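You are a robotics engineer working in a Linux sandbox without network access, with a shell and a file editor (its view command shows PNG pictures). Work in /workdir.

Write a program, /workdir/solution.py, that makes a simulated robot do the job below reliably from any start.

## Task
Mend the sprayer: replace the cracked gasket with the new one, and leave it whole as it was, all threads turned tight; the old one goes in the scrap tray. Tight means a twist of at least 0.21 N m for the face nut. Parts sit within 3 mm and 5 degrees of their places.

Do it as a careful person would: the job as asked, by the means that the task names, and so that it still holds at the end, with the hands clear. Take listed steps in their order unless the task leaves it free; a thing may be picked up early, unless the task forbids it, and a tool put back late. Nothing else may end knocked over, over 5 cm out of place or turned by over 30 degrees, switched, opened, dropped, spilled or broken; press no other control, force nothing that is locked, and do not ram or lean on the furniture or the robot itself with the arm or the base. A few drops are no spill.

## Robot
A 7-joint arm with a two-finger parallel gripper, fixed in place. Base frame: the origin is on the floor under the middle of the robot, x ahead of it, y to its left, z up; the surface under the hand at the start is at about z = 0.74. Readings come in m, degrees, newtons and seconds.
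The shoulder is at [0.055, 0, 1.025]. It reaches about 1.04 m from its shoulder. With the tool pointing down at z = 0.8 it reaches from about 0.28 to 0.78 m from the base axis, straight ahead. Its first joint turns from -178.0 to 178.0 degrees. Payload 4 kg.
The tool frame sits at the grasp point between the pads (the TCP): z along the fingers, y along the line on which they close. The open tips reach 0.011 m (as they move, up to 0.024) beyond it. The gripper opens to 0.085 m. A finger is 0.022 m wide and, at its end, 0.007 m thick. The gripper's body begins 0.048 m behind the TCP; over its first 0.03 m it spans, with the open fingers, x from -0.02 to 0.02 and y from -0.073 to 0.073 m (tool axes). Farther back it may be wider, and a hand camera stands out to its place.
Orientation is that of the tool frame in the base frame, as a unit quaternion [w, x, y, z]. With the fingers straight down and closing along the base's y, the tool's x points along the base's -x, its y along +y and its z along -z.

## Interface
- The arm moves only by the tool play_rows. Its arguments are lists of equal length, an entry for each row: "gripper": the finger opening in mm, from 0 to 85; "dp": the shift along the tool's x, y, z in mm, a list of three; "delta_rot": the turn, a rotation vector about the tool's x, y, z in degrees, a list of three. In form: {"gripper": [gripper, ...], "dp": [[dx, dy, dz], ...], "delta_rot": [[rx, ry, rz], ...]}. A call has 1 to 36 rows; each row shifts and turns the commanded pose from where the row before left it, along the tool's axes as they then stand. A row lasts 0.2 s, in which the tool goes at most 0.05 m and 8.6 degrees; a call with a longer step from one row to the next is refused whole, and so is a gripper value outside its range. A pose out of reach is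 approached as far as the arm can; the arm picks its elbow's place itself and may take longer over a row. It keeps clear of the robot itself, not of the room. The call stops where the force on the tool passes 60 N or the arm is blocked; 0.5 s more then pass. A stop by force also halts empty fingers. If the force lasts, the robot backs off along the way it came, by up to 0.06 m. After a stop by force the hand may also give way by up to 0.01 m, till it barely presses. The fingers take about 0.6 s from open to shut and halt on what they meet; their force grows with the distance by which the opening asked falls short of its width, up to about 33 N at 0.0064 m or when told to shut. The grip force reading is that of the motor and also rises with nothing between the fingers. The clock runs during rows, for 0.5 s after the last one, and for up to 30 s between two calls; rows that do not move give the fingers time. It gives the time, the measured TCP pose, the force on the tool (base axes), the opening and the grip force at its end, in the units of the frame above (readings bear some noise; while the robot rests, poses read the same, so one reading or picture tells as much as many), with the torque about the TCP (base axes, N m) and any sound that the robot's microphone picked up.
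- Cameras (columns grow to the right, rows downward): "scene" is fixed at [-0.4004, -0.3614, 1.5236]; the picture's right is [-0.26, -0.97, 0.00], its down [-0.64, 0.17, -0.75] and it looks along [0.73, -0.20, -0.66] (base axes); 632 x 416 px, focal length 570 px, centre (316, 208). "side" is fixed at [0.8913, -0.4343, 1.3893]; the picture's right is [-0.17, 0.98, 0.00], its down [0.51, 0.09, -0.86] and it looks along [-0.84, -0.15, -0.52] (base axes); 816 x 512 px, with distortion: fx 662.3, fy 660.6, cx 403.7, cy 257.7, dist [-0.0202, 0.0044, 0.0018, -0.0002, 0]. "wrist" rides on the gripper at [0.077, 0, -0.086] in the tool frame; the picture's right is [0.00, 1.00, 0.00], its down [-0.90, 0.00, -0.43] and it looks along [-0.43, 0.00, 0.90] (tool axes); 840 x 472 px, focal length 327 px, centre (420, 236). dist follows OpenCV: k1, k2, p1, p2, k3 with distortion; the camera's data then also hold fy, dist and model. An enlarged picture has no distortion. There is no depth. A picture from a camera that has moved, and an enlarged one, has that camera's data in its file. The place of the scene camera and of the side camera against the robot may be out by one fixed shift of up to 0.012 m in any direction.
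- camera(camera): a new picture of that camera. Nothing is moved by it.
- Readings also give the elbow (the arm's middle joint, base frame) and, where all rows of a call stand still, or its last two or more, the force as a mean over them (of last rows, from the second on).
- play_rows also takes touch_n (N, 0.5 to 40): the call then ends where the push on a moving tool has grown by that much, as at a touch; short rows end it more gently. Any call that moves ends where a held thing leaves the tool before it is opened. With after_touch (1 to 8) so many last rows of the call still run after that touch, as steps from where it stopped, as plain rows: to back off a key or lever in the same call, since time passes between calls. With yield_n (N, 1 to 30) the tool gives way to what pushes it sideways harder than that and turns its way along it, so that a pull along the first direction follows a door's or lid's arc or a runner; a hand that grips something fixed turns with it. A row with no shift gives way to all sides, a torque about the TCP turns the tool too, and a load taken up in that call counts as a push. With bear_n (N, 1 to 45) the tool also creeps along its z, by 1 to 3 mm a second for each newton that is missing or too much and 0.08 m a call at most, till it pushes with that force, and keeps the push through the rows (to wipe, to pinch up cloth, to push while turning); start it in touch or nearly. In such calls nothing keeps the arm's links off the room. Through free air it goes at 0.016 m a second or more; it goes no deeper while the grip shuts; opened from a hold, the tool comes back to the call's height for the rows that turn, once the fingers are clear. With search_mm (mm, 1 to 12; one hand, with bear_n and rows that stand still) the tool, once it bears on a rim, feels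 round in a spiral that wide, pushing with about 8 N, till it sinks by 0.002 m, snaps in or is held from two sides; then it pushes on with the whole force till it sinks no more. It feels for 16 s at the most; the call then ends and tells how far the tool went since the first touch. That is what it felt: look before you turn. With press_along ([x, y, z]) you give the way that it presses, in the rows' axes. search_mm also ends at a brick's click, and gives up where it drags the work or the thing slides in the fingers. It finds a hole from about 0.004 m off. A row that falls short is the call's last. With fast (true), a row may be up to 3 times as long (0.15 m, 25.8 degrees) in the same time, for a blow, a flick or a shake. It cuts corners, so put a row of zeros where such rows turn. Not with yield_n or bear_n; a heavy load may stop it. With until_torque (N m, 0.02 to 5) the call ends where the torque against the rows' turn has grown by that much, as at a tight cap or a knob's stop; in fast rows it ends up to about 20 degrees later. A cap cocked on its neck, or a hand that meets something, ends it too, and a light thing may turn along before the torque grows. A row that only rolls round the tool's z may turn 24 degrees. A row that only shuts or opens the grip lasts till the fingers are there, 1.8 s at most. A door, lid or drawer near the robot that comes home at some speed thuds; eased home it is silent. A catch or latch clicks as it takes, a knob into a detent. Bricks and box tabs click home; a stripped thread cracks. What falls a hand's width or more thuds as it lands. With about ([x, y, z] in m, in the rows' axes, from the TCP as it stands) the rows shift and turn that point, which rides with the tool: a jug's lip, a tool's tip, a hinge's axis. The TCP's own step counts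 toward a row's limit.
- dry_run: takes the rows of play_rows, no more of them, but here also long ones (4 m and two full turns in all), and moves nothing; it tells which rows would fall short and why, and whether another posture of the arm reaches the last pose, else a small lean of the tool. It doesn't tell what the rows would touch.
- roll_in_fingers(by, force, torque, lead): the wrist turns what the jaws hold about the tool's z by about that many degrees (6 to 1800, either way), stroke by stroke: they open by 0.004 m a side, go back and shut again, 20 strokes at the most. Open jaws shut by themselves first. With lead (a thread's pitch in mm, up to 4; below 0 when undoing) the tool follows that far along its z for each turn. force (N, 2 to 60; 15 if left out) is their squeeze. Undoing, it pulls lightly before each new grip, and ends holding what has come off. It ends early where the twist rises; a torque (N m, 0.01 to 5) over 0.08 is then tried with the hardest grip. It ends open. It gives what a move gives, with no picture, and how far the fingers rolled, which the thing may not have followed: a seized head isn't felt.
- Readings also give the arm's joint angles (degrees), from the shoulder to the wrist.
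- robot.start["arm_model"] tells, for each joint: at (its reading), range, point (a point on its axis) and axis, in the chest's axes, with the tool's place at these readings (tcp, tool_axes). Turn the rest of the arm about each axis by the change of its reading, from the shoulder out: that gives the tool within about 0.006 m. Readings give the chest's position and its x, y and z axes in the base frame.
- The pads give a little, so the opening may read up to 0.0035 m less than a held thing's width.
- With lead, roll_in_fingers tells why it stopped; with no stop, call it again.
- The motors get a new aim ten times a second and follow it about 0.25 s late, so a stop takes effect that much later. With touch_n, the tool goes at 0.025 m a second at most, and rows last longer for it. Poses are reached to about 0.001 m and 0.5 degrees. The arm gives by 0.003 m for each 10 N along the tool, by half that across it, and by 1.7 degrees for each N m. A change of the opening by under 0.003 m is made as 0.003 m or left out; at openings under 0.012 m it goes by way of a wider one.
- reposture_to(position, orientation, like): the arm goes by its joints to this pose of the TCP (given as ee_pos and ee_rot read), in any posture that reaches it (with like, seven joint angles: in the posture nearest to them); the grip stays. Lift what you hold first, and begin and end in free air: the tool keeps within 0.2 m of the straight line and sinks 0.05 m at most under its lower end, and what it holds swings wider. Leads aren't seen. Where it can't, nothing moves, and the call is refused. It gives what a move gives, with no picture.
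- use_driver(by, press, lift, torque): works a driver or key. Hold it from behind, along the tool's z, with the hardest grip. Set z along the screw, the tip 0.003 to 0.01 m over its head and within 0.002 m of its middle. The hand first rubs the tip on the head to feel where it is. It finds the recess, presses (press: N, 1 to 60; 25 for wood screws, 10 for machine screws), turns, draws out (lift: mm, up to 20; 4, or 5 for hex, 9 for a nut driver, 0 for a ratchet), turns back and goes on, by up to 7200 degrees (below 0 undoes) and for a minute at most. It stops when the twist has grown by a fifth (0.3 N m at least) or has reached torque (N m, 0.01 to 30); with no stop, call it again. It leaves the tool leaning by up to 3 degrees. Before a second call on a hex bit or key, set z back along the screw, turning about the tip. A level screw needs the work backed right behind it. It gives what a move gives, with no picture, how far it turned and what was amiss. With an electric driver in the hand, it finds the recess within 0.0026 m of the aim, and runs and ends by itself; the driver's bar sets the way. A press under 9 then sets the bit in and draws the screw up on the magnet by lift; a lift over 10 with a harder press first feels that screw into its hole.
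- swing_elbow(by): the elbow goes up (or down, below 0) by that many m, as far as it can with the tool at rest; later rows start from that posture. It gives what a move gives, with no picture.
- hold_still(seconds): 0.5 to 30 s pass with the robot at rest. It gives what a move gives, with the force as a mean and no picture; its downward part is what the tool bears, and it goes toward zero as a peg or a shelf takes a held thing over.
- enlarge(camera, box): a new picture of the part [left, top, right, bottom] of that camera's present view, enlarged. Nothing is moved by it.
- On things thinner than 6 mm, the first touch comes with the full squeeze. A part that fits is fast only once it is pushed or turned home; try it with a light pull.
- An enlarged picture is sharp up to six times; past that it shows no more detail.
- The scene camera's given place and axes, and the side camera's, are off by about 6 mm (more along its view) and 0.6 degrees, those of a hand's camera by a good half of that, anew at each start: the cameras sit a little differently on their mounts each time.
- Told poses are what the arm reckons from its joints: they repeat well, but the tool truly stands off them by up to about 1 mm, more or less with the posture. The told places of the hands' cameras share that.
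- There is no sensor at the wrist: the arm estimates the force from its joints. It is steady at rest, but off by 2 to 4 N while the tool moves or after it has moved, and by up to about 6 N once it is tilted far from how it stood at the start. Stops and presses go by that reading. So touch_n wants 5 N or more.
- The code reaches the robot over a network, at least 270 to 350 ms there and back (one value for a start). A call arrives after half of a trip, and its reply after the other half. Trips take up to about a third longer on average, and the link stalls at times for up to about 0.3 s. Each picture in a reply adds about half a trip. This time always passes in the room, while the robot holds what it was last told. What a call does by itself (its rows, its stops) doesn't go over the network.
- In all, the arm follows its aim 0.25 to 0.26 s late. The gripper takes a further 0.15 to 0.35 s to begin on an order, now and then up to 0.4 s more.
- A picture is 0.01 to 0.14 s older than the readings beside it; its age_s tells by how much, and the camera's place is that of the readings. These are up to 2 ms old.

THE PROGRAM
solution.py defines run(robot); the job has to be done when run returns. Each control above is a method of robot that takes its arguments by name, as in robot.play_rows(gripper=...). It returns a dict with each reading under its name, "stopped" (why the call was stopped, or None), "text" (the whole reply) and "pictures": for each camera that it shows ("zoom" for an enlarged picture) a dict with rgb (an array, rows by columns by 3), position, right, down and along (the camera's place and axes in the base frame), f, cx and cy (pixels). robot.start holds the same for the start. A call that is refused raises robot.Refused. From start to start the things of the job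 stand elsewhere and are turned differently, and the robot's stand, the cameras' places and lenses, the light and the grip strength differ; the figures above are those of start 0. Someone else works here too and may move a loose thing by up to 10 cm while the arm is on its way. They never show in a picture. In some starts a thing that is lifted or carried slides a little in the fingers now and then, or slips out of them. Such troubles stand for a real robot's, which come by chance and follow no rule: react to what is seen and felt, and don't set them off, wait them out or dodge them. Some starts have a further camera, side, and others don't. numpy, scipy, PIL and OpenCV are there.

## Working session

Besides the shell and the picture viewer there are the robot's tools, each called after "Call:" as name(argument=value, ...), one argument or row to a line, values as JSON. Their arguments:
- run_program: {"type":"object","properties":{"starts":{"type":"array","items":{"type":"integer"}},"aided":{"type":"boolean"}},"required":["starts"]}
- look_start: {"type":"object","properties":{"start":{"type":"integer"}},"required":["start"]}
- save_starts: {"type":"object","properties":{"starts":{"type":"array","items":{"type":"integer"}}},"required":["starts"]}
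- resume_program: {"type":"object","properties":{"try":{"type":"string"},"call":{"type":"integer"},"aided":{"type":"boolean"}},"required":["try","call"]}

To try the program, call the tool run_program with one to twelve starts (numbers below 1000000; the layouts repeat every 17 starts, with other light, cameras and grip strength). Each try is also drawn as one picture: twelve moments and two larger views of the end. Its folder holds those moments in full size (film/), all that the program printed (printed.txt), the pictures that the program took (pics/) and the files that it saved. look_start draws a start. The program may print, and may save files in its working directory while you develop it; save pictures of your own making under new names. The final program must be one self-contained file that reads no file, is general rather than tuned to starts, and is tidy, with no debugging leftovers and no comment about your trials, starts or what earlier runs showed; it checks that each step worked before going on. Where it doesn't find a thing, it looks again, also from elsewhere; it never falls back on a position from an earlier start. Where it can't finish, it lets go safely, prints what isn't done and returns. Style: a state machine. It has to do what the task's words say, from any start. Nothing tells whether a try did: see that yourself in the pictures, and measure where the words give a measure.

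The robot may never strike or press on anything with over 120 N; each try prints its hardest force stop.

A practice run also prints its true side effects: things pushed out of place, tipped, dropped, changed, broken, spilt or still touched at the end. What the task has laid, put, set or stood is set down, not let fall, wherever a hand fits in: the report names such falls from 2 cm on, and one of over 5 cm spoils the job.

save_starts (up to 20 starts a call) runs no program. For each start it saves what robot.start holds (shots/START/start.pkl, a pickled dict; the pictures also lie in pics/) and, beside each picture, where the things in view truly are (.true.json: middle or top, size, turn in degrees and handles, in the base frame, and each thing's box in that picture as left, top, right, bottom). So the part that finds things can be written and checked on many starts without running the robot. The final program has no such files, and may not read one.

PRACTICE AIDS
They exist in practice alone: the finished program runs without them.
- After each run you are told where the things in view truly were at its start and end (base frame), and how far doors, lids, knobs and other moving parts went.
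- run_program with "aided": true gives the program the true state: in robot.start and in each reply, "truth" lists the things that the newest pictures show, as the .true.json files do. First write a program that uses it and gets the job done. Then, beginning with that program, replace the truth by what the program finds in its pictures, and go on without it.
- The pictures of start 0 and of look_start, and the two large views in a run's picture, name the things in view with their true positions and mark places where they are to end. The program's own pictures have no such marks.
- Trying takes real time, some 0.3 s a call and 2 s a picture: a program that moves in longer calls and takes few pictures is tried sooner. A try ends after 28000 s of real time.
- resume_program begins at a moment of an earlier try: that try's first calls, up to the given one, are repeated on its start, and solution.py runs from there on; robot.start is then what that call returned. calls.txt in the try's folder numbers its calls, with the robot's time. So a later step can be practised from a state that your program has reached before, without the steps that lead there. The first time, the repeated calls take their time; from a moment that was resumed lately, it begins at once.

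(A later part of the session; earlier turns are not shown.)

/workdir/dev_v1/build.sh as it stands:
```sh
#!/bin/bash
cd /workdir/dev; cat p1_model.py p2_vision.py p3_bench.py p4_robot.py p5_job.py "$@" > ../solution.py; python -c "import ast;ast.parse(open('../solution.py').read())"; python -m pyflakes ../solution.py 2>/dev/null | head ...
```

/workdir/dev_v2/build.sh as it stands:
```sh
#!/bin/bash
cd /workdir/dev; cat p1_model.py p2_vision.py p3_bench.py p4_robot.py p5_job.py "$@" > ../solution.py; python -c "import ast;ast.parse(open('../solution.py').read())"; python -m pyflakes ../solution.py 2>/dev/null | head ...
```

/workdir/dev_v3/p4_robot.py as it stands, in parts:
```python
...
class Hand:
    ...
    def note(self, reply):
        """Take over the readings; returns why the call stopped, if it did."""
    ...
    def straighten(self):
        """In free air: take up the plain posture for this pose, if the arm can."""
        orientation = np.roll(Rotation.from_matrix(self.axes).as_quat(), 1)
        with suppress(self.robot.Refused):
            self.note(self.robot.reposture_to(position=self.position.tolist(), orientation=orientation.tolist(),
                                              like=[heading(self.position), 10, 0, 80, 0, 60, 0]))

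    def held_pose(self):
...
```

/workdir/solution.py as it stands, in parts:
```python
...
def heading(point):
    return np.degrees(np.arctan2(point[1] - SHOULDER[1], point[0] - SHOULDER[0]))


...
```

```bash
cd /workdir/dev && python - <<'E'
p='p4_robot.py'
s=open(p).read()
old='''        with suppress(self.robot.Refused):
            self.note(self.robot.reposture_to(position=self.position.tolist(), orientation=orientation.tolist(),
                                              like=[heading(self.position), 10, 0, 80, 0, 60, 0]))
'''
new='''        plain = [heading(self.position), 10, 0, 80, 0, 60, 0]
        with suppress(self.robot.Refused):
            self.note(self.robot.reposture_to(position=self.position.tolist(),
                                              orientation=orientation.tolist(), like=plain))
'''
assert s.count(old)==1
open(p,'w').write(s.replace(old,new))
E
./build.sh; cd ..; md5sum solution.py; python -m py_compile solution.py && echo ok; sed -n 1,420p solution.py
```

```text
1467 ../solution.py
9836d93b8584217674e879aaad6fd85d  solution.py
ok
"""Mend the sprayer: replace its cracked gasket and screw it together again.

The sprayer is a head with an upright stem that carries, from below, a gasket, a flow disc, a spray
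face and a nut. A state machine takes the stack off, puts the cracked gasket into the scrap tray,
builds the stack again on the new gasket and tightens the nut. Everything is located with the wrist
camera, which is calibrated on the sprayer first. Lengths are in metres, angles in degrees.
"""
from collections import Counter
from contextlib import suppress
from enum import Enum, auto
from itertools import product
from typing import NamedTuple

import cv2
import numpy as np
from scipy.optimize import least_squares
from scipy.spatial.transform import Rotation

# ---------------------------------------------------------------------------------------------
# The things of the job
# ---------------------------------------------------------------------------------------------


class Colour(NamedTuple):
    """Logarithms of red/green, blue/green and brightness, all relative to the bench's wood."""
    tint: tuple
    spread: tuple
    light: tuple = (-9.0, 9.0)
    glare: float = 0.0   # how much a washed-out pixel counts as this colour


WOOD = Colour((0.0, 0.0), (0.12, 0.16), (-1.2, 0.6))
BRASS = Colour((0.05, -0.56), (0.22, 0.28), glare=0.5)
BLUE = Colour((-0.55, 0.82), (0.32, 0.38))
RED = Colour((0.83, 0.07), (0.32, 0.32))
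YELLOW = Colour((0.12, -1.12), (0.3, 0.66))
STEEL = Colour((-0.15, 0.26), (0.19, 0.17), (-0.65, 9.0))
GREY = Colour((-0.13, 0.22), (0.15, 0.15), (-1.6, -0.15))


class Marks(NamedTuple):
    """Small dark marks that only one side of a part has: spray holes, or the shadow of a neck."""
    band: tuple      # radii between which they lie
    share: float     # how much of that band they cover at the least
    upper: bool      # whether they are on the upper side


class Part(NamedTuple):
    """A flat ring that goes on the stem."""
    name: str
    radius: float
    thick: float
    side: float      # how far down from the top it keeps its full radius
    seat: float      # height of its underside above the head
    circles: tuple   # radii of the further edges on its top, the hole first
    band: tuple      # radii between which the top has the part's colour
    colour: Colour
    marks: Marks = None
    soft: bool = False


OLD = Part("cracked gasket", 0.026, 0.008, 0.008, 0.0, (0.01035,), (0.013, 0.024), GREY, soft=True)
NEW = Part("new gasket", 0.026, 0.008, 0.008, 0.0, (0.01035,), (0.013, 0.024), RED, soft=True)
DISC = Part("flow disc", 0.0236, 0.009, 0.009, 0.008, (0.0046,), (0.007, 0.0215), STEEL,
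            Marks((0.015, 0.017), 0.13, True))
FACE = Part("spray face", 0.029, 0.014, 0.014, 0.017, (0.0046, 0.0245), (0.0257, 0.028), BLUE,
            Marks((0.017, 0.021), 0.25, True))
NUT = Part("face nut", 0.015, 0.015, 0.011, 0.031, (0.00425,), (0.006, 0.0135), BRASS,
           Marks((0.007, 0.01), 0.07, False))
PARTS = (OLD, NEW, DISC, FACE, NUT)
WORN = (OLD, DISC, FACE, NUT)
MENDED = (NEW, DISC, FACE, NUT)

BENCH_ABOUT = 0.74          # the bench's height until it has been felt
HEAD_HEIGHT = 0.100         # head above the bench
STEM_HEIGHT = 0.043         # stem's tip above the head
THREAD_LENGTH = 0.0075      # how far the nut travels on its thread
PITCH = 0.00125
TIGHT = 0.21                # N m
TRAY_SIZE = np.array([0.140, 0.110])
TRAY_FLOOR, TRAY_RIM = 0.004, 0.024
SPRAYER_OUTLINE = ((0.035, 0.133), (0.014, 0.146))     # radius and height of the stack, and of the stem
LEVER_REACH, LEVER_HEIGHT = 0.07, 0.085

# ---------------------------------------------------------------------------------------------
# Geometry
# ---------------------------------------------------------------------------------------------

UP = np.array([0.0, 0.0, 1.0])
SHOULDER = np.array([0.055, 0.0, 1.025])
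UPPER_ARM, FOREARM = 0.4208, 0.3143
WRIST_BEHIND = 0.3095       # from the TCP back to the wrist joint
WRIST_NEAR, WRIST_FAR = 0.29, 0.727     # from the shoulder, the elbow neither folded nor straight
WRIST_BEND, WRIST_TURN = 111, 162       # ranges of the last two joints, with a margin
CAMERA_AT = np.array([0.0768, 0.0, -0.0855])
CAMERA_AXES = np.array([[0.0, -0.9023, -0.4310], [1.0, 0.0, 0.0], [0.0, -0.4310, 0.9023]])


class Pose(NamedTuple):
    """A part's middle and the axis out of its upper side."""
    centre: np.ndarray
    axis: np.ndarray

    @property
    def tilt(self):
        return angle_between(self.axis, UP)

    @property
    def on_edge(self):
        return abs(self.axis[2]) < 0.5


def unit(vector):
    return vector / np.maximum(np.linalg.norm(vector, axis=-1, keepdims=True), 1e-12)


def wrap(angle):
    return (angle + 180.0) % 360.0 - 180.0


def angle_between(a, b):
    return np.degrees(np.arccos(np.clip(a @ b, -1.0, 1.0)))


def apart(a, b):
    """Distance on the ground plan."""
    return np.linalg.norm(np.asarray(a)[..., :2] - np.asarray(b)[..., :2], axis=-1)


def at_height(point, z):
    return np.array([point[0], point[1], z])


def level(angle):
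    """The level unit vector of this heading."""
    return np.array([np.cos(np.radians(angle)), np.sin(np.radians(angle)), 0.0])


def heading(point):
    return np.degrees(np.arctan2(point[1] - SHOULDER[1], point[0] - SHOULDER[0]))


def yaw_of(axes):
    return np.degrees(np.arctan2(axes[1, 0], axes[0, 0]))


def turned(axis, angle):
    return Rotation.from_rotvec(np.asarray(axis) * np.radians(angle)).as_matrix()


def swung(a, b):
    """The shortest rotation from direction a to direction b."""
    return turned(unit(np.cross(a, b)), angle_between(a, b))


def rotation_vector(matrix):
    return Rotation.from_matrix(matrix).as_rotvec(degrees=True)


def pointing_down(yaw):
    """Tool axes with the fingers straight down and the camera towards this heading."""
    return np.column_stack([level(yaw), np.cross(-UP, level(yaw)), -UP])


def wrist_angles(position, axes):
    """The last two joints' angles for this pose, the elbow up; infinite if it is out of reach."""
    wrist = position - WRIST_BEHIND * axes[:, 2] - SHOULDER
    span = np.linalg.norm(wrist)
    if np.hypot(*wrist[:2]) < WRIST_NEAR or span > WRIST_FAR:
        return np.inf, np.inf
    dip = np.degrees(np.arccos((span ** 2 + FOREARM ** 2 - UPPER_ARM ** 2) / (2 * span * FOREARM)))
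    forearm = turned(unit(np.cross(UP, wrist)), dip) @ unit(wrist)
    hinge = unit(np.cross(axes[:, 2], forearm))
    return angle_between(forearm, axes[:, 2]), angle_between(hinge, axes[:, 1])


def reachable(position, axes, turn=180):
    bent, spun = wrist_angles(position, axes)
    return bent < WRIST_BEND and spun <= turn


def leaning_out(position, axes, angle):
    """The axes with the fingers swung away from the robot."""
    return turned(level(heading(position) - 90.0), angle) @ axes


def within_reach(position, axes):
    """The axes, leaning out or in no more than it takes to reach this position."""
    leans = (leaning_out(position, axes, angle) for angle in sorted(range(-45, 46), key=abs))
    return next((lean for lean in leans if reachable(position, lean)), axes)


def finger_reach(gap):
    """How far the tips stand beyond the TCP: the fingers swing on parallel links."""
    return np.sqrt(0.0575 ** 2 - (gap / 2 - 0.0055) ** 2) - 0.0333


def lattice(xs, ys, zs):
    return np.array(list(product(xs, ys, zs)), float)


def steps(half, step):
    """Values from -half to half, with zero among them."""
    count = int(round(half / step))
    return np.arange(-count, count + 1) * step


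def finger_points(gap, tip):
    """Outline of the finger on the tool's +y side, with its links."""
    return np.vstack([
        lattice((-0.011, 0.0, 0.011), (gap / 2, gap / 2 + 0.008), (tip,)),
        lattice((-0.012, 0.012), (gap / 2, gap / 2 + 0.014), (tip - 0.014,)),
        lattice((-0.017, 0.017), (gap / 2, gap / 2 + 0.026), (tip - 0.04,)),
        lattice((-0.02, 0.02), (0.02, 0.073), (-0.048,))])


def hand_points(gap, tip):
    """Outline of the whole hand in the tool frame."""
    finger = finger_points(gap, tip)
    ring = np.array([level(angle) for angle in range(0, 360, 30)])
    return np.vstack([
        finger, finger * [1, -1, 1], 0.043 * ring - 0.08 * UP, 0.052 * ring - 0.15 * UP,
        0.055 * ring - 0.25 * UP, lattice((-0.07, -0.05), steps(0.025, 0.025), (-0.062,)),
        CAMERA_AT + lattice(steps(0.017, 0.017), steps(0.02, 0.02), (0.014, -0.015)),
        lattice((0.085,), steps(0.045, 0.045), (-0.15,))])


def rim(centre, axis, radius, count):
    """Points round a circle and their outward directions; centre and axis may be arrays of many."""
    axis = np.asarray(axis)
    first = unit(np.cross(axis, [0.6, 0.8, 0.001]))[..., None, :]
    second = np.cross(axis[..., None, :], first)
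    angle = np.linspace(0, 2 * np.pi, count, endpoint=False)[:, None]
    outward = np.cos(angle) * first + np.sin(angle) * second
    return np.asarray(centre)[..., None, :] + radius * outward, outward


# Axes that a part may have when it has come to rest on something, the upright one first.
LEANS = np.array([turned(level(direction), tilt) @ UP
                  for tilt, count in ((0, 1), (9, 6), (18, 12), (28, 16), (42, 18), (58, 20))
                  for direction in np.linspace(0, 360, count, endpoint=False)])
ON_EDGE = np.array([level(direction) for direction in range(0, 180, 10)])


# ---------------------------------------------------------------------------------------------
# Seeing
# ---------------------------------------------------------------------------------------------


def tints(rgb):
    red, green, blue = np.moveaxis(np.log(cv2.blur(rgb.astype(np.float32), (3, 3)) + 8), -1, 0)
    return np.dstack([red - green, blue - green, (red + green + blue) / 3])


def wood_tint(rgb):
    """The colour of the bench in this picture; it stands for the light and the camera's cast."""
    tint = tints(rgb).reshape(-1, 3)
    woody = np.all((tint > [0.02, -0.75, 4.4]) & (tint < [0.42, -0.15, 9.0]), axis=1)
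    return np.median(tint[woody], axis=0) if woody.any() else np.array([0.2, -0.35, 5.1])


class Camera:
    """A pinhole camera; mount is its error (shift, rotation vector) in its own axes."""

    def __init__(self, origin, axes, focal, middle, mount=np.zeros(6)):
        axes = Rotation.from_matrix(axes).as_matrix()
        self.origin = origin + axes @ mount[:3]
        self.axes = axes @ Rotation.from_rotvec(mount[3:]).as_matrix()
        self.focal, self.middle = focal, np.asarray(middle, float)

    @staticmethod
    def of(picture):
        axes = np.column_stack([picture["right"], picture["down"], picture["along"]])
        return Camera(np.array(picture["position"]), axes, picture["f"], (picture["cx"], picture["cy"]))

    def local(self, points):
        return (points - self.origin) @ self.axes

    def project(self, points):
        """Column and row as array indices; points behind the camera land far outside."""
        local = self.local(points)
        return self.middle - 0.5 + self.focal * local[..., :2] / np.maximum(local[..., 2:], 1e-4)

    def on_plane(self, pixel, z):
        ray = self.axes @ np.append((np.asarray(pixel) + 0.5 - self.middle) / self.focal, 1.0)
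        return self.origin + ray * (z - self.origin[2]) / min(ray[2], -1e-6)

    def scale(self, point):
        """Pixels per metre at this point."""
        return self.focal / max(self.local(point)[2], 0.02)


class View(Camera):
    """A picture with its camera."""

    def __init__(self, picture, wood, mount=np.zeros(6)):
        told = Camera.of(picture)
        super().__init__(told.origin, told.axes, told.focal, told.middle, mount)
        self.tint = tints(picture["rgb"]) - wood
        self.tone = np.log(picture["rgb"].astype(np.float32) + 40)
        self.open = np.ones(self.tint.shape[:2], np.uint8)

    def hide(self, points, margin):
        """Leave out what lies behind the hull of these points."""
        hull = cv2.convexHull(np.clip(self.project(points), -2e4, 2e4).astype(np.int32))
        cv2.fillConvexPoly(self.open, hull, 0)
        cv2.polylines(self.open, [hull], True, 0, max(1, int(2 * margin * self.scale(points[0]))))

    def pick(self, image, pixels):
        """The image's values at these pixels, zero outside."""
        column, row = np.moveaxis(np.rint(np.clip(pixels, -9, 9999)).astype(np.int32), -1, 0)
        height, width = image.shape[:2]
        values = image[np.clip(row, 0, height - 1), np.clip(column, 0, width - 1)]
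        values[(column < 0) | (column >= width) | (row < 0) | (row >= height)] = 0
        return values

    def shows(self, points):
        return self.pick(self.open, self.project(points)) > 0

    def likeness(self, colour):
        """From 0 to 1 for each pixel: how much it has this colour."""
        off = (((self.tint[..., :2] - colour.tint) / colour.spread) ** 2).sum(-1)
        lit = (self.tint[..., 2] > colour.light[0]) & (self.tint[..., 2] < colour.light[1])
        alike = np.maximum(np.exp(-0.5 * off ** 2) * lit, colour.glare * (self.tint[..., 2] > 0.1))
        return (alike * self.open).astype(np.float32)


LIKELY, SURE = 0.62, 0.88   # shares of a part's edges that a picture must have


class Fit(NamedTuple):
    pose: Pose
    edges: float    # share of the part's visible edges that the picture has
    colour: float   # share of its top that has its colour

    @property
    def good(self):
        return self.edges > max(LIKELY, 1 - self.colour / 2) and self.colour > 0.35


def part_edges(view, part, centre, axis, density):
    """Where a part's circular edges fall in the picture: pixels, normals, and which can be seen."""
    front = axis * np.copysign(1, ((view.origin - centre) * axis).sum(-1, keepdims=True))
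    body, end = axis * (part.thick - part.side) / 2, front * part.thick / 2
    circles = [(body + front * part.side / 2, part.radius, 4), (body - front * part.side / 2, part.radius, 4),
               (end, part.circles[0], 2), *((end, radius, 3) for radius in part.circles[1:])]
    pixels, normals, seen = [], [], []
    for index, (shift, radius, weight) in enumerate(circles):
        points, outward = rim(centre + shift, axis, radius, weight * density)
        pixel = view.project(points)
        along = unit(np.roll(pixel, -1, -2) - np.roll(pixel, 1, -2))
        facing = (unit(view.origin - points) * outward).sum(-1) > 0.1
        pixels.append(pixel)
        normals.append(along[..., ::-1] * [1, -1])
        seen.append((view.pick(view.open, pixel) > 0) & (facing | (index != 1)))
    return np.concatenate(pixels, -2), np.concatenate(normals, -2), np.concatenate(seen, -1)


def colour_share(view, likeness, part, centre, axis, count):
    """How much the part has its colour where the light falls: on top, or on its wall if it stands on edge."""
    body = centre + axis * (part.thick - part.side) / 2
    top = body + axis * np.sign(axis[..., 2:]) * part.side / 2
    top = np.concatenate([rim(top, axis, radius, count)[0] for radius in part.band], -2)
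    across = unit(np.cross(axis, UP + unit(view.origin - centre)))[..., None, :]
    angle = np.linspace(-0.9, 0.9, 2 * count)[:, None]
    wall = np.sin(angle) * across + np.cos(angle) * np.cross(across, axis[..., None, :])
    on_edge = np.abs(axis[..., None, 2:]) < 0.5
    pixels = view.project(np.where(on_edge, body[..., None, :] + part.radius * wall, top))
    return view.pick(likeness, pixels).sum(-1) / np.maximum(view.pick(view.open, pixels).sum(-1), count)


def rate_poses(view, likeness, part, centres, axes, spacing):
    """For many poses at once: how well edges and colour agree with the picture, to their spacing."""
    blur = max(0.7, 0.6 * spacing * view.scale(centres.mean(0)))
    down, across = np.gradient(cv2.GaussianBlur(view.tone, (0, 0), blur) * blur, axis=(0, 1))
    tensor = np.dstack([(across * across).sum(-1), (across * down).sum(-1), (down * down).sum(-1)])
    ratings = []
    for first in range(0, len(centres), 2000):
        centre, axis = centres[first:first + 2000], axes[first:first + 2000]
        pixels, normals, seen = part_edges(view, part, centre, axis, 7)
        x, y = np.moveaxis(normals, -1, 0)
        power = (view.pick(tensor, pixels) * np.stack([x * x, 2 * x * y, y * y], -1)).sum(-1)
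        strength = np.sqrt(np.maximum(power, 0))
        edges = (seen * strength / (strength + 0.06)).sum(-1) / np.maximum(seen.sum(-1), 30)
        ratings.append(edges + 0.4 * colour_share(view, likeness, part, centre, axis, 10))
    return np.concatenate(ratings)


def nearest_edges(tone, pixels, normals, reach):
    """Along each normal, how far off the strongest nearby edge lies, and whether there is one."""
    along = steps(reach + 1.5, 0.5)
    line = (pixels[:, None] + normals[:, None] * along[:, None]).astype(np.float32)
    profile = cv2.remap(tone, line[..., 0], line[..., 1], cv2.INTER_LINEAR, None, cv2.BORDER_REPLICATE)
    slope = np.linalg.norm(profile[:, 2:] - profile[:, :-2], axis=2)
    before, here, after, along = slope[:, :-2], slope[:, 1:-1], slope[:, 2:], along[2:-2]
    peaks = here * ((here >= before) & (here >= after))
    best = np.argmax(np.sqrt(peaks) * np.exp(-0.5 * (along / reach) ** 2), axis=1)
    index = np.arange(len(best)), best
    bend = np.minimum(before[index] - 2 * here[index] + after[index], -1e-6)
    return along[best] + np.clip(0.25 * (before[index] - after[index]) / bend, -0.5, 0.5), peaks[index] > 0.03


def refine_pose(view, likeness, part, pose, tilt_play):
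    """Pull a pose onto the picture's edges; tilt_play is how far its axis is expected to be out."""
    tone = cv2.GaussianBlur(view.tone, (0, 0), 0.8)
    scale = view.scale(pose.centre)
    sideways = rim(np.zeros(3), pose.axis, 1.0, 4)[1][:2]

    def posed(x):
        return Pose(pose.centre + x[:3] / 1000, unit(pose.axis + np.radians(x[3:]) @ sideways))

    def misfit(x, found, normals, used):
        off = ((part_edges(view, part, *posed(x), 20)[0] - found) * normals).sum(-1)[used]
        return np.concatenate([off / max(0.7, 0.00015 * scale), np.repeat(x[3:], 9) / tilt_play / 3])

    x = np.zeros(5)
    for reach in (0.0016, 0.0011, 0.0007, 0.0004):
        pixels, normals, seen = part_edges(view, part, *posed(x), 20)
        off, there = nearest_edges(tone, pixels, normals, max(1.5, reach * scale))
        x = least_squares(misfit, x, loss="cauchy", max_nfev=12,
```

```bash
cd /workdir; sed -n 420,900p solution.py
```

```text
        x = least_squares(misfit, x, loss="cauchy", max_nfev=12,
                          args=(pixels + normals * off[:, None], normals, seen & there)).x
    pixels, normals, seen = part_edges(view, part, *posed(x), 20)
    near = max(1.0, 0.0003 * scale)
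    off, there = nearest_edges(tone, pixels, normals, 1.5 * near)
    edges = (seen & there & (np.abs(off) < near)).sum() / max(seen.sum(), 100)
    return Fit(posed(x), edges, colour_share(view, likeness, part, *posed(x), 24))


def best_fit(view, part, centres, axes=(UP,), tilt_play=3.0, spacing=0.001):
    """The part's fit, starting from the best of these centres and axes; None if it is not there."""
    centres, axes = np.repeat(centres, len(axes), axis=0), np.tile(axes, (len(centres), 1))
    likeness = view.likeness(part.colour)
    ratings = rate_poses(view, likeness, part, centres, axes, spacing)
    fits = []
    for _ in range(3):
        best = np.argmax(ratings)
        fit = refine_pose(view, likeness, part, Pose(centres[best], axes[best]), tilt_play)
        if fit.good and np.linalg.norm(fit.pose.centre - centres[best]) < 0.03:
            fits.append(fit)
            if fit.edges > SURE:
                break
        ratings[(np.linalg.norm(centres - centres[best], axis=1) < 0.003) & (axes @ axes[best] > 0.99)] = -1
    return max(fits, key=lambda fit: fit.edges, default=None)


def fit_part(*arguments, **options):
    """The pose of the best fit, or None."""
    fit = best_fit(*arguments, **options)
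    return fit and fit.pose


def mistaken(view, part, fit):
    """Whether another part explains what is seen there better."""
    centres = around(view, fit.pose.centre, 0.004, 0.024)
    rivals = (best_fit(view, other, centres, (fit.pose.axis,)) for other in PARTS if other is not part)
    return any(rival and rival.edges > fit.edges for rival in rivals)


def mark_share(view, part, pose):
    """The share of the part's top, all round, that has small dark marks."""
    size = 2 * int(0.0025 * view.scale(pose.centre)) + 3
    dark = cv2.morphologyEx(cv2.GaussianBlur(view.tone.mean(-1), (0, 0), 1), cv2.MORPH_BLACKHAT,
                            cv2.getStructuringElement(cv2.MORPH_ELLIPSE, (size, size))) * view.open
    top = pose.centre + pose.axis * part.thick / 2
    rings = [rim(top, pose.axis, radius, 180)[0] for radius in np.linspace(*part.marks.band, 9)]
    return np.mean(view.pick(dark, view.project(np.array(rings))).max(0) > 0.1)


def turned_over(part, pose):
    """The pose with the other side up and the part's wide body where it is."""
    return Pose(pose.centre + pose.axis * (part.thick - part.side), -pose.axis)


def around(view, point, sideways, depth, spacing=0.001):
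    """Centres near a point: a level grid, repeated along the line of sight."""
    sight = (view.origin - point) / (view.origin - point)[2]
    grid = lattice(steps(sideways, spacing), steps(sideways, spacing), steps(depth, 4 * spacing))
    return point + grid * [1, 1, 0] + grid[:, 2:] * sight


def solve_mount(pictures, sightings, height):
    """The wrist camera's mounting error, and the true place of a point seen from several sides.

    sightings holds the point in the camera's frame for each picture; its height was felt.
    """
    def misfit(x):
        mount, point = x[:6], np.append(x[6:], height)
        rows = [mount[:3] / 0.004, mount[3:] / np.radians(0.4)]
        for (origin, axes), seen in zip(pictures, sightings):
            off = Camera(origin, axes, 1.0, (0, 0), mount).local(point) - seen
            deep = off @ unit(seen)
            rows += [(off - deep * unit(seen)) / 0.00015, [deep / 0.0006]]
        return np.concatenate(rows)

    start = np.mean([origin + axes @ seen for (origin, axes), seen in zip(pictures, sightings)], axis=0)
    solved = least_squares(misfit, np.r_[np.zeros(6), start[:2]], x_scale=1e-3, loss="soft_l1")
    return solved.x[:6], np.append(solved.x[6:], height), np.sqrt(np.mean(solved.fun[6:] ** 2))


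# ---------------------------------------------------------------------------------------------
# The bench
# ---------------------------------------------------------------------------------------------

CELL = 0.003
CELLS = np.dstack(np.meshgrid(steps(0.96, CELL), steps(0.96, CELL), indexing="ij")) + SHOULDER[:2]
RANGE = apart(CELLS, SHOULDER)


def plan_pixels(view, z):
    """Where each cell of the ground plan, raised to this height, falls in the picture."""
    return view.project(np.dstack([CELLS, np.full(RANGE.shape, z)]))


def distance_outside(mask):
    """For each cell of the mask, the distance to the nearest cell outside it."""
    return CELL * cv2.distanceTransform(mask.astype(np.uint8), cv2.DIST_L2, 5)


def sightings(view, part, z, count):
    """The likeliest middles of a part whose top lies near height z, by its colour alone."""
    plan = view.pick(view.likeness(part.colour), plan_pixels(view, z))
    radius = np.hypot(*np.meshgrid(*[steps(part.radius + 0.02, CELL)] * 2))
    band = (radius > part.band[0] - CELL / 2) & (radius < part.band[1] + CELL / 2)
    halo = (radius > part.radius + 0.008) & (radius < part.radius + 0.02)
    score = cv2.filter2D(plan, -1, band / band.sum() - halo / halo.sum()) * (RANGE > 0.18) * (RANGE < 0.92)
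    found = []
    while len(found) < count and score.max() > 0.15:
        found.append(at_height(CELLS.reshape(-1, 2)[score.argmax()], z - part.thick / 2))
        score[apart(CELLS, found[-1]) < part.radius + 0.005] = 0
    return found


class Tray(NamedTuple):
    centre: np.ndarray
    yaw: float   # heading of its long sides

    def margin(self, points):
        """How far these points lie inside the rim; below zero outside."""
        local = (np.asarray(points)[..., :2] - self.centre[:2]) @ turned(UP, self.yaw)[:2, :2]
        return (TRAY_SIZE / 2 - np.abs(local)).min(-1)


def find_tray(view, bench_z):
    """The rectangle of the tray's size that fits the yellow in the picture best, or None."""
    yellow = np.where(view.likeness(YELLOW) > 0.3, 1.0, -1.0) * view.open
    plan = view.pick(yellow.astype(np.float32), plan_pixels(view, bench_z + 0.8 * TRAY_RIM))
    patch = np.dstack(np.meshgrid(*[steps(0.105, CELL)] * 2, indexing="ij"))
    best, tray = 0.6, None
    for yaw in range(0, 180, 5):
        margin = Tray(np.zeros(3), yaw).margin(patch)
        shape = np.sign(margin) * (margin > -0.012)
        score = cv2.filter2D(plan, -1, shape / np.abs(shape).sum()) * (RANGE < 0.92)
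        if score.max() > best:
            centre = at_height(CELLS.reshape(-1, 2)[score.argmax()], bench_z + TRAY_FLOOR)
            best, tray = score.max(), Tray(centre, yaw)
    return tray


class Bench:
    """What is known of the bench: its height, its bare wood and the things that stand on it."""

    def __init__(self):
        self.z = BENCH_ABOUT
        self.bare = np.zeros(RANGE.shape, bool)
        self.stem = None
        self.tray = None
        self.lever = None   # the cells over which the sprayer's lever may stand

    @property
    def head(self):
        return self.z + HEAD_HEIGHT

    @property
    def tip(self):
        return self.head + STEM_HEIGHT

    def seat(self, part):
        """The middle of a part that sits in its place on the stem."""
        return at_height(self.stem, self.head + part.seat + part.thick / 2)

    def on_stem(self, part, centre):
        return apart(centre, self.stem) < part.circles[0] and centre[2] > self.head

    def overhang(self, part, centre):
        """By how much the sprayer stands over a part that lies beside it; below zero if it is clear."""
        return SPRAYER_OUTLINE[0][0] + part.radius - apart(centre, self.stem)

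    def update(self, view):
        """Note where this view shows bare wood, leaving out what it sees at a flat angle."""
        pixels, height = plan_pixels(view, self.z), view.origin[2] - self.z
        seen = (view.pick(view.open, pixels) > 0) & (apart(CELLS, view.origin) < 2 * height)
        wood = cv2.medianBlur((view.likeness(WOOD) > 0.35).astype(np.uint8), 5)
        self.bare[seen] = view.pick(wood, pixels)[seen] > 0

    def find_lever(self, view):
        """Narrow the lever's cells down to the side on which its blue grip shows."""
        away = apart(CELLS, self.stem)
        self.lever = away < LEVER_REACH
        blue = view.pick(view.likeness(BLUE), plan_pixels(view, self.z + LEVER_HEIGHT / 2)) > 0.5
        grip = CELLS[blue & self.lever & (away > 0.05)]
        if len(grip) > 5 and grip.std(0).max() < 0.01:
            self.lever &= apart(CELLS, grip.mean(0)) < 0.028

    def candidates(self, view, part):
        """Sightings of a part on the bench and on the stack, each with the height of its floor."""
        top, height = self.head + part.seat, view.origin[2] - self.z
        low = sightings(view, part, self.z + part.thick + 0.008, 4)
        high = sightings(view, part, top + part.thick, 3)
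        return ([(centre, self.z) for centre in low if apart(centre, view.origin) < 1.4 * height]
                + [(centre, top) for centre in high if apart(centre, self.stem) < 0.04])

    def occupy(self, part, centre):
        self.bare[apart(CELLS, centre) < part.radius] = False

    def free_places(self, gasket, aslant):
        """A cost for setting a part down on each cell: near the sprayer, but clear of all things.

        A slanting hand needs more room, and a place nearer to the robot.
        """
        room, away = distance_outside(self.bare), apart(CELLS, self.stem)
        cost = away + 3 * np.maximum(0.085 - room, 0) + 3 * np.maximum(0.16 - away, 0)
        cost += 2 * np.maximum(RANGE - apart(self.stem, SHOULDER), 0)
        cost += aslant * 10 * (np.maximum(0.25 - away, 0) + np.maximum(RANGE - 0.55, 0))
        for end in (gasket, self.tray and self.tray.centre):
            if end is not None:
                lane = np.min([apart(CELLS, point) for point in np.linspace(self.stem, end, 6)], axis=0)
                cost += 2 * np.maximum(0.1 - lane, 0)
        return np.where((room > 0.055) & (away > 0.11) & (RANGE > 0.38) & (RANGE < 0.7), cost, np.inf)

    def heights(self, part, centre):
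        """A generous outline of all that stands on the bench except this part, cell by cell."""
        in_tray = self.tray.margin(CELLS) if self.tray else np.full(RANGE.shape, -1.0)
        clutter = ~self.bare & (in_tray < 0) & (apart(CELLS, centre) > part.radius + 0.008)
        large = distance_outside(distance_outside(clutter) < 0.08) < 0.08
        height = np.max([0.015 * clutter, TRAY_RIM * (np.abs(in_tray - 0.002) < 0.007),
                         LEVER_HEIGHT * self.lever, np.minimum(1.5 * distance_outside(large), 0.3)], axis=0)
        for radius, top in SPRAYER_OUTLINE:
            height = np.maximum(height, top * (apart(CELLS, self.stem) < radius))
        return self.z + height


def cell_of(points):
    index = np.rint((np.asarray(points)[..., :2] - CELLS[0, 0]) / CELL).astype(int)
    return tuple(np.moveaxis(np.clip(index, 0, len(CELLS) - 1), -1, 0))


# ---------------------------------------------------------------------------------------------
# The hand and its camera
# ---------------------------------------------------------------------------------------------

WIDE_OPEN = 0.085
FINGER_ROOM = 0.016     # by how much the open fingers are wider than a part
SOFT_SQUEEZE = 0.0055   # by how much they are narrower than a rubber ring that gives


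class Mishap(Exception):
    """A step did not work; the state machine recovers from it."""


class Impasse(Exception):
    """The job cannot be taken any further."""


class Hand:
    """The arm and the gripper, moved by poses in the base frame."""

    def __init__(self, robot):
        self.robot = robot
        self.opening = WIDE_OPEN
        self.load = None    # the part between the fingers
        self.grip = None    # its pose in the tool frame
        self.bias = np.zeros(3)     # of the position's reading against the camera's steadier one
        self.knocks = 0
        self.note(robot.start)

    def note(self, reply):
        """Take over the readings; returns why the call stopped, if it did."""
        self.position = np.array(reply["ee_pos"]) - self.bias
        self.axes = Rotation.from_quat(np.roll(reply["ee_rot"], -1)).as_matrix()
        self.gap, self.twist, self.joints = reply["finger_gap"], reply["moment"][2], reply["joint angles"]
        stopped = reply["stopped"] or ""
        if self.load and ("left the tool" in stopped or not self.spans(self.load)):
            part, self.load = self.load, None
            raise Mishap(f"the {part.name} slipped out of the fingers")
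        return stopped

    def spans(self, part):
        """Whether the fingers are held apart by something as wide as this part."""
        return self.gap > self.opening + 0.001 and -0.006 < self.gap - 2 * part.radius < 0.003

    def play(self, shifts, turns, **options):
        return self.note(self.robot.play_rows(
            gripper=[1000 * self.opening] * len(shifts), dp=(1000 * np.array(shifts)).tolist(),
            delta_rot=np.array(turns).tolist(), **options))

    def pause(self, rows=3, **options):
        return self.play(np.zeros((rows, 3)), np.zeros((rows, 3)), **options)

    def fingers(self, opening):
        self.opening = min(opening, WIDE_OPEN)
        self.pause()

    def turn(self, angle):
        """Turn slowly about the fingers' axis, clockwise from above; returns the twist read then."""
        self.play(np.zeros((3, 3)), np.tile((0.0, 0.0, angle / 3), (3, 1)))
        return self.twist

    def way_to(self, position, axes, step):
        """Rows for a straight move; the hand spins the way that keeps its last joint in range."""
        swing = swung(self.axes[:, 2], axes[:, 2])
        spin = yaw_of((swing @ self.axes).T @ axes)
        spin += 360 * round((self.joints[6] - spin - wrap(heading(position) - heading(self.position))) / 360)
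        swing, shift = rotation_vector(swing), position - self.position
        count = int(max(np.linalg.norm(shift) / step, np.hypot(spin, np.linalg.norm(swing)) / 8)) + 1
        way = [turned(swing, t) @ self.axes @ turned(UP, spin * t) for t in np.linspace(0, 1, count + 1)]
        return ([shift @ now / count for now in way[:-1]],
                [rotation_vector(now.T @ then) for now, then in zip(way, way[1:])])

    def move(self, position, axes=None, step=None, touch=None):
        """Go straight to a pose. With touch (N), stop at a contact and tell whether there was one."""
        start, axes = self.position, within_reach(position, self.axes if axes is None else axes)
        shifts, turns = self.way_to(position, axes, step or (0.025 if self.load else 0.04))
        for first in range(0, len(shifts), 36):
            stopped = self.play(shifts[first:first + 36], turns[first:first + 36],
                                **({"touch_n": touch} if touch else {}))
            aim = start + (position - start) * min((first + 36) / len(shifts), 1)
            short = np.linalg.norm(self.position - aim) > 0.008
            if touch and (stopped or short):
                return True
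            if stopped:
                self.knocks += 1
                raise Mishap(f"the arm was stopped: {stopped}")
            if short:
                raise Mishap("the arm fell short of its aim")
        return False

    def sink(self, depth, touch=6):
        """Creep straight down until something is felt; tells whether it was."""
        return self.move(self.position - depth * UP, step=0.002, touch=touch)

    def travel(self, position, axes, safe_z):
        """Rise to a safe height, go across, and come down; the empty hand feels its way down."""
        if apart(position, self.position) > 0.012 or angle_between(axes[:, 0], self.axes[:, 0]) > 12:
            if self.position[2] < safe_z - 0.003:
                self.move(at_height(self.position, safe_z))
            if position[2] < safe_z:
                self.move(at_height(position, safe_z), axes)
        feeling = not self.load and position[2] < min(self.position[2], safe_z - 0.05)
        if self.move(position, axes, touch=15 if feeling else None):
            raise Mishap("the hand met something on its way down")

    def grasp(self, part):
        """Shut on a part; ease off if it is of rubber and squashes."""
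        self.fingers(0.0)
        if part.soft and self.gap < 2 * part.radius - 0.004:
            self.fingers(2 * part.radius - SOFT_SQUEEZE)
        if not self.spans(part):
            raise Mishap(f"the fingers did not close on the {part.name}")
        self.load = part

    def release(self, part):
        self.load = None
        self.fingers(2 * part.radius + FINGER_ROOM - 0.002)

    def roll(self, travel, **options):
        """Turn the nut this far down its thread (up, below zero); returns why it stopped earlier."""
        start, way, self.load = self.position[2], np.sign(travel), None
        for _ in range(5):
            stopped = self.note(self.robot.roll_in_fingers(by=1080 * way, lead=1000 * PITCH * way, **options))
            self.opening = 0.0 if "still held" in stopped else self.gap
            if stopped or (start - self.position[2]) / travel > 1:
                break
        return stopped

    def raise_elbow(self):
        self.note(self.robot.swing_elbow(by=0.3))

    @property
    def contorted(self):
        """Whether the first joint points away from the wrist, so that it may run out of range."""
        return abs(wrap(self.joints[0] - heading(self.position - WRIST_BEHIND * self.axes[:, 2]))) > 35

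    def straighten(self):
        """In free air: take up the plain posture for this pose, if the arm can."""
        orientation = np.roll(Rotation.from_matrix(self.axes).as_quat(), 1)
        plain = [heading(self.position), 10, 0, 80, 0, 60, 0]
        with suppress(self.robot.Refused):
            self.note(self.robot.reposture_to(position=self.position.tolist(),
                                              orientation=orientation.tolist(), like=plain))

    def held_pose(self):
        return Pose(self.position + self.axes @ self.grip.centre, self.axes @ self.grip.axis)


class Eye:
    """The wrist camera."""

    def __init__(self, robot, hand):
        self.robot, self.hand = robot, hand
        self.mount = np.zeros(6)
        self.wood = None
        picture = robot.start["pictures"]["wrist"]
        self.focal, self.middle = picture["f"], (picture["cx"], picture["cy"])
        self.size = np.array(picture["rgb"].shape[1::-1])

    def view(self, picture):
        """The picture without the fingers. Its pose is steadier than the hand's own reading."""
        hand, told = self.hand, Camera.of(picture)
        hand.axes = Rotation.from_matrix(told.axes @ CAMERA_AXES.T).as_matrix()
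        position = told.origin - hand.axes @ CAMERA_AT
        hand.bias, hand.position = hand.bias + 0.2 * (hand.position - position), position
        if self.wood is None:
            self.wood = wood_tint(picture["rgb"])
        view = View(picture, self.wood, self.mount)
        finger = finger_points(hand.gap, finger_reach(hand.gap))
        for side in (1, -1):
            view.hide(hand.position + finger * [1, side, 1] @ hand.axes.T, 0.001)
        return view

    def overview(self):
        view = self.view(self.robot.camera(camera="wrist")["pictures"]["wrist"])
        if self.hand.load:
            (centre, axis), part = self.hand.held_pose(), self.hand.load
            ends = centre + np.outer((0.5, -0.5), axis * part.thick)
            view.hide(rim(ends, np.tile(axis, (2, 1)), part.radius, 16)[0].reshape(-1, 3), 0.005)
        return view

    def close_up(self, point, half=0.042):
        """An enlarged view round a point; None if the camera does not have it in its field."""
        hand = self.hand
        camera = Camera(hand.position + hand.axes @ CAMERA_AT, hand.axes @ CAMERA_AXES,
                        self.focal, self.middle, self.mount)
        pixel, reach = camera.project(point), half * camera.scale(point)
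        if np.any(pixel < 5) or np.any(pixel > self.size - 5):
            return None
        box = np.clip([pixel - reach, pixel + reach], 0, self.size).astype(int)
        return self.view(self.robot.enlarge(camera="wrist", box=box.ravel().tolist())["pictures"]["zoom"])

    def check(self, part, pose, play=0.005):
        """The part's exact pose if it is about where it is expected, else None."""
        view = self.close_up(pose.centre)
        return view and fit_part(view, part, around(view, pose.centre, play, 0.004), (pose.axis,))

    def search(self, part, centre, floor):
        """The part's fit from a rough sighting, however it rests; None if it is something else."""
        view = self.close_up(centre, 0.06)
        if not view:
            return None
        fit = (best_fit(view, part, around(view, centre, 0.009, 0.02))
               or best_fit(view, part, around(view, centre, 0.012, 0.016, 0.002), LEANS, 20, 0.002))
        if not fit or fit.pose.centre[2] < floor - 0.008:
            standing = view.on_plane(view.project(centre), floor + part.radius)
            fit = best_fit(view, part, around(view, standing, 0.024, 0.008, 0.002), ON_EDGE, 6, 0.002)
            if not fit or not -0.008 < fit.pose.centre[2] - standing[2] < 0.016:
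                return None
        return None if mistaken(view, part, fit) else fit

    def shows_underside(self, part, pose):
        """Whether a part that was taken to lie upright lies the other way up, by its marks or its shape."""
        view = self.close_up(pose.centre)
        upright, over = (refine_pose(view, view.likeness(part.colour), part, guess, 3.0)
                         for guess in (pose, turned_over(part, pose)))
        marked = mark_share(view, part, pose) > part.marks.share
        return marked != part.marks.upper or over.edges > upright.edges + 0.07

    def check_grip(self):
        """Measure how the load sits in the fingers, where it may have slid; tells whether it was seen."""
        hand = self.hand
        centre, axis = hand.held_pose()
        view = self.close_up(centre)
        for play, swing in ((0.003, 6), (0.016, 45)):
            centres = centre + lattice(steps(play, 0.001), (0.0,), steps(play, 0.001)) @ hand.axes.T
            axes = [turned(hand.axes[:, 1], angle) @ axis for angle in steps(swing, 3)]
            pose = fit_part(view, hand.load, centres, axes, 8)
            if pose:
                hand.grip = Pose((pose.centre - hand.position) @ hand.axes, pose.axis @ hand.axes)
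                return True
        return False


# ---------------------------------------------------------------------------------------------
# The job
# ---------------------------------------------------------------------------------------------


class State(Enum):
    SURVEY = auto()
    CALIBRATE = auto()
    NEXT = auto()
    FIND = auto()
    UNSCREW = auto()
    PICK = auto()
    CARRY = auto()
    PARK = auto()
    SCRAP = auto()
    FIT = auto()
    SCREW = auto()
    TIGHTEN = auto()
    INSPECT = auto()
    RECOVER = auto()
```

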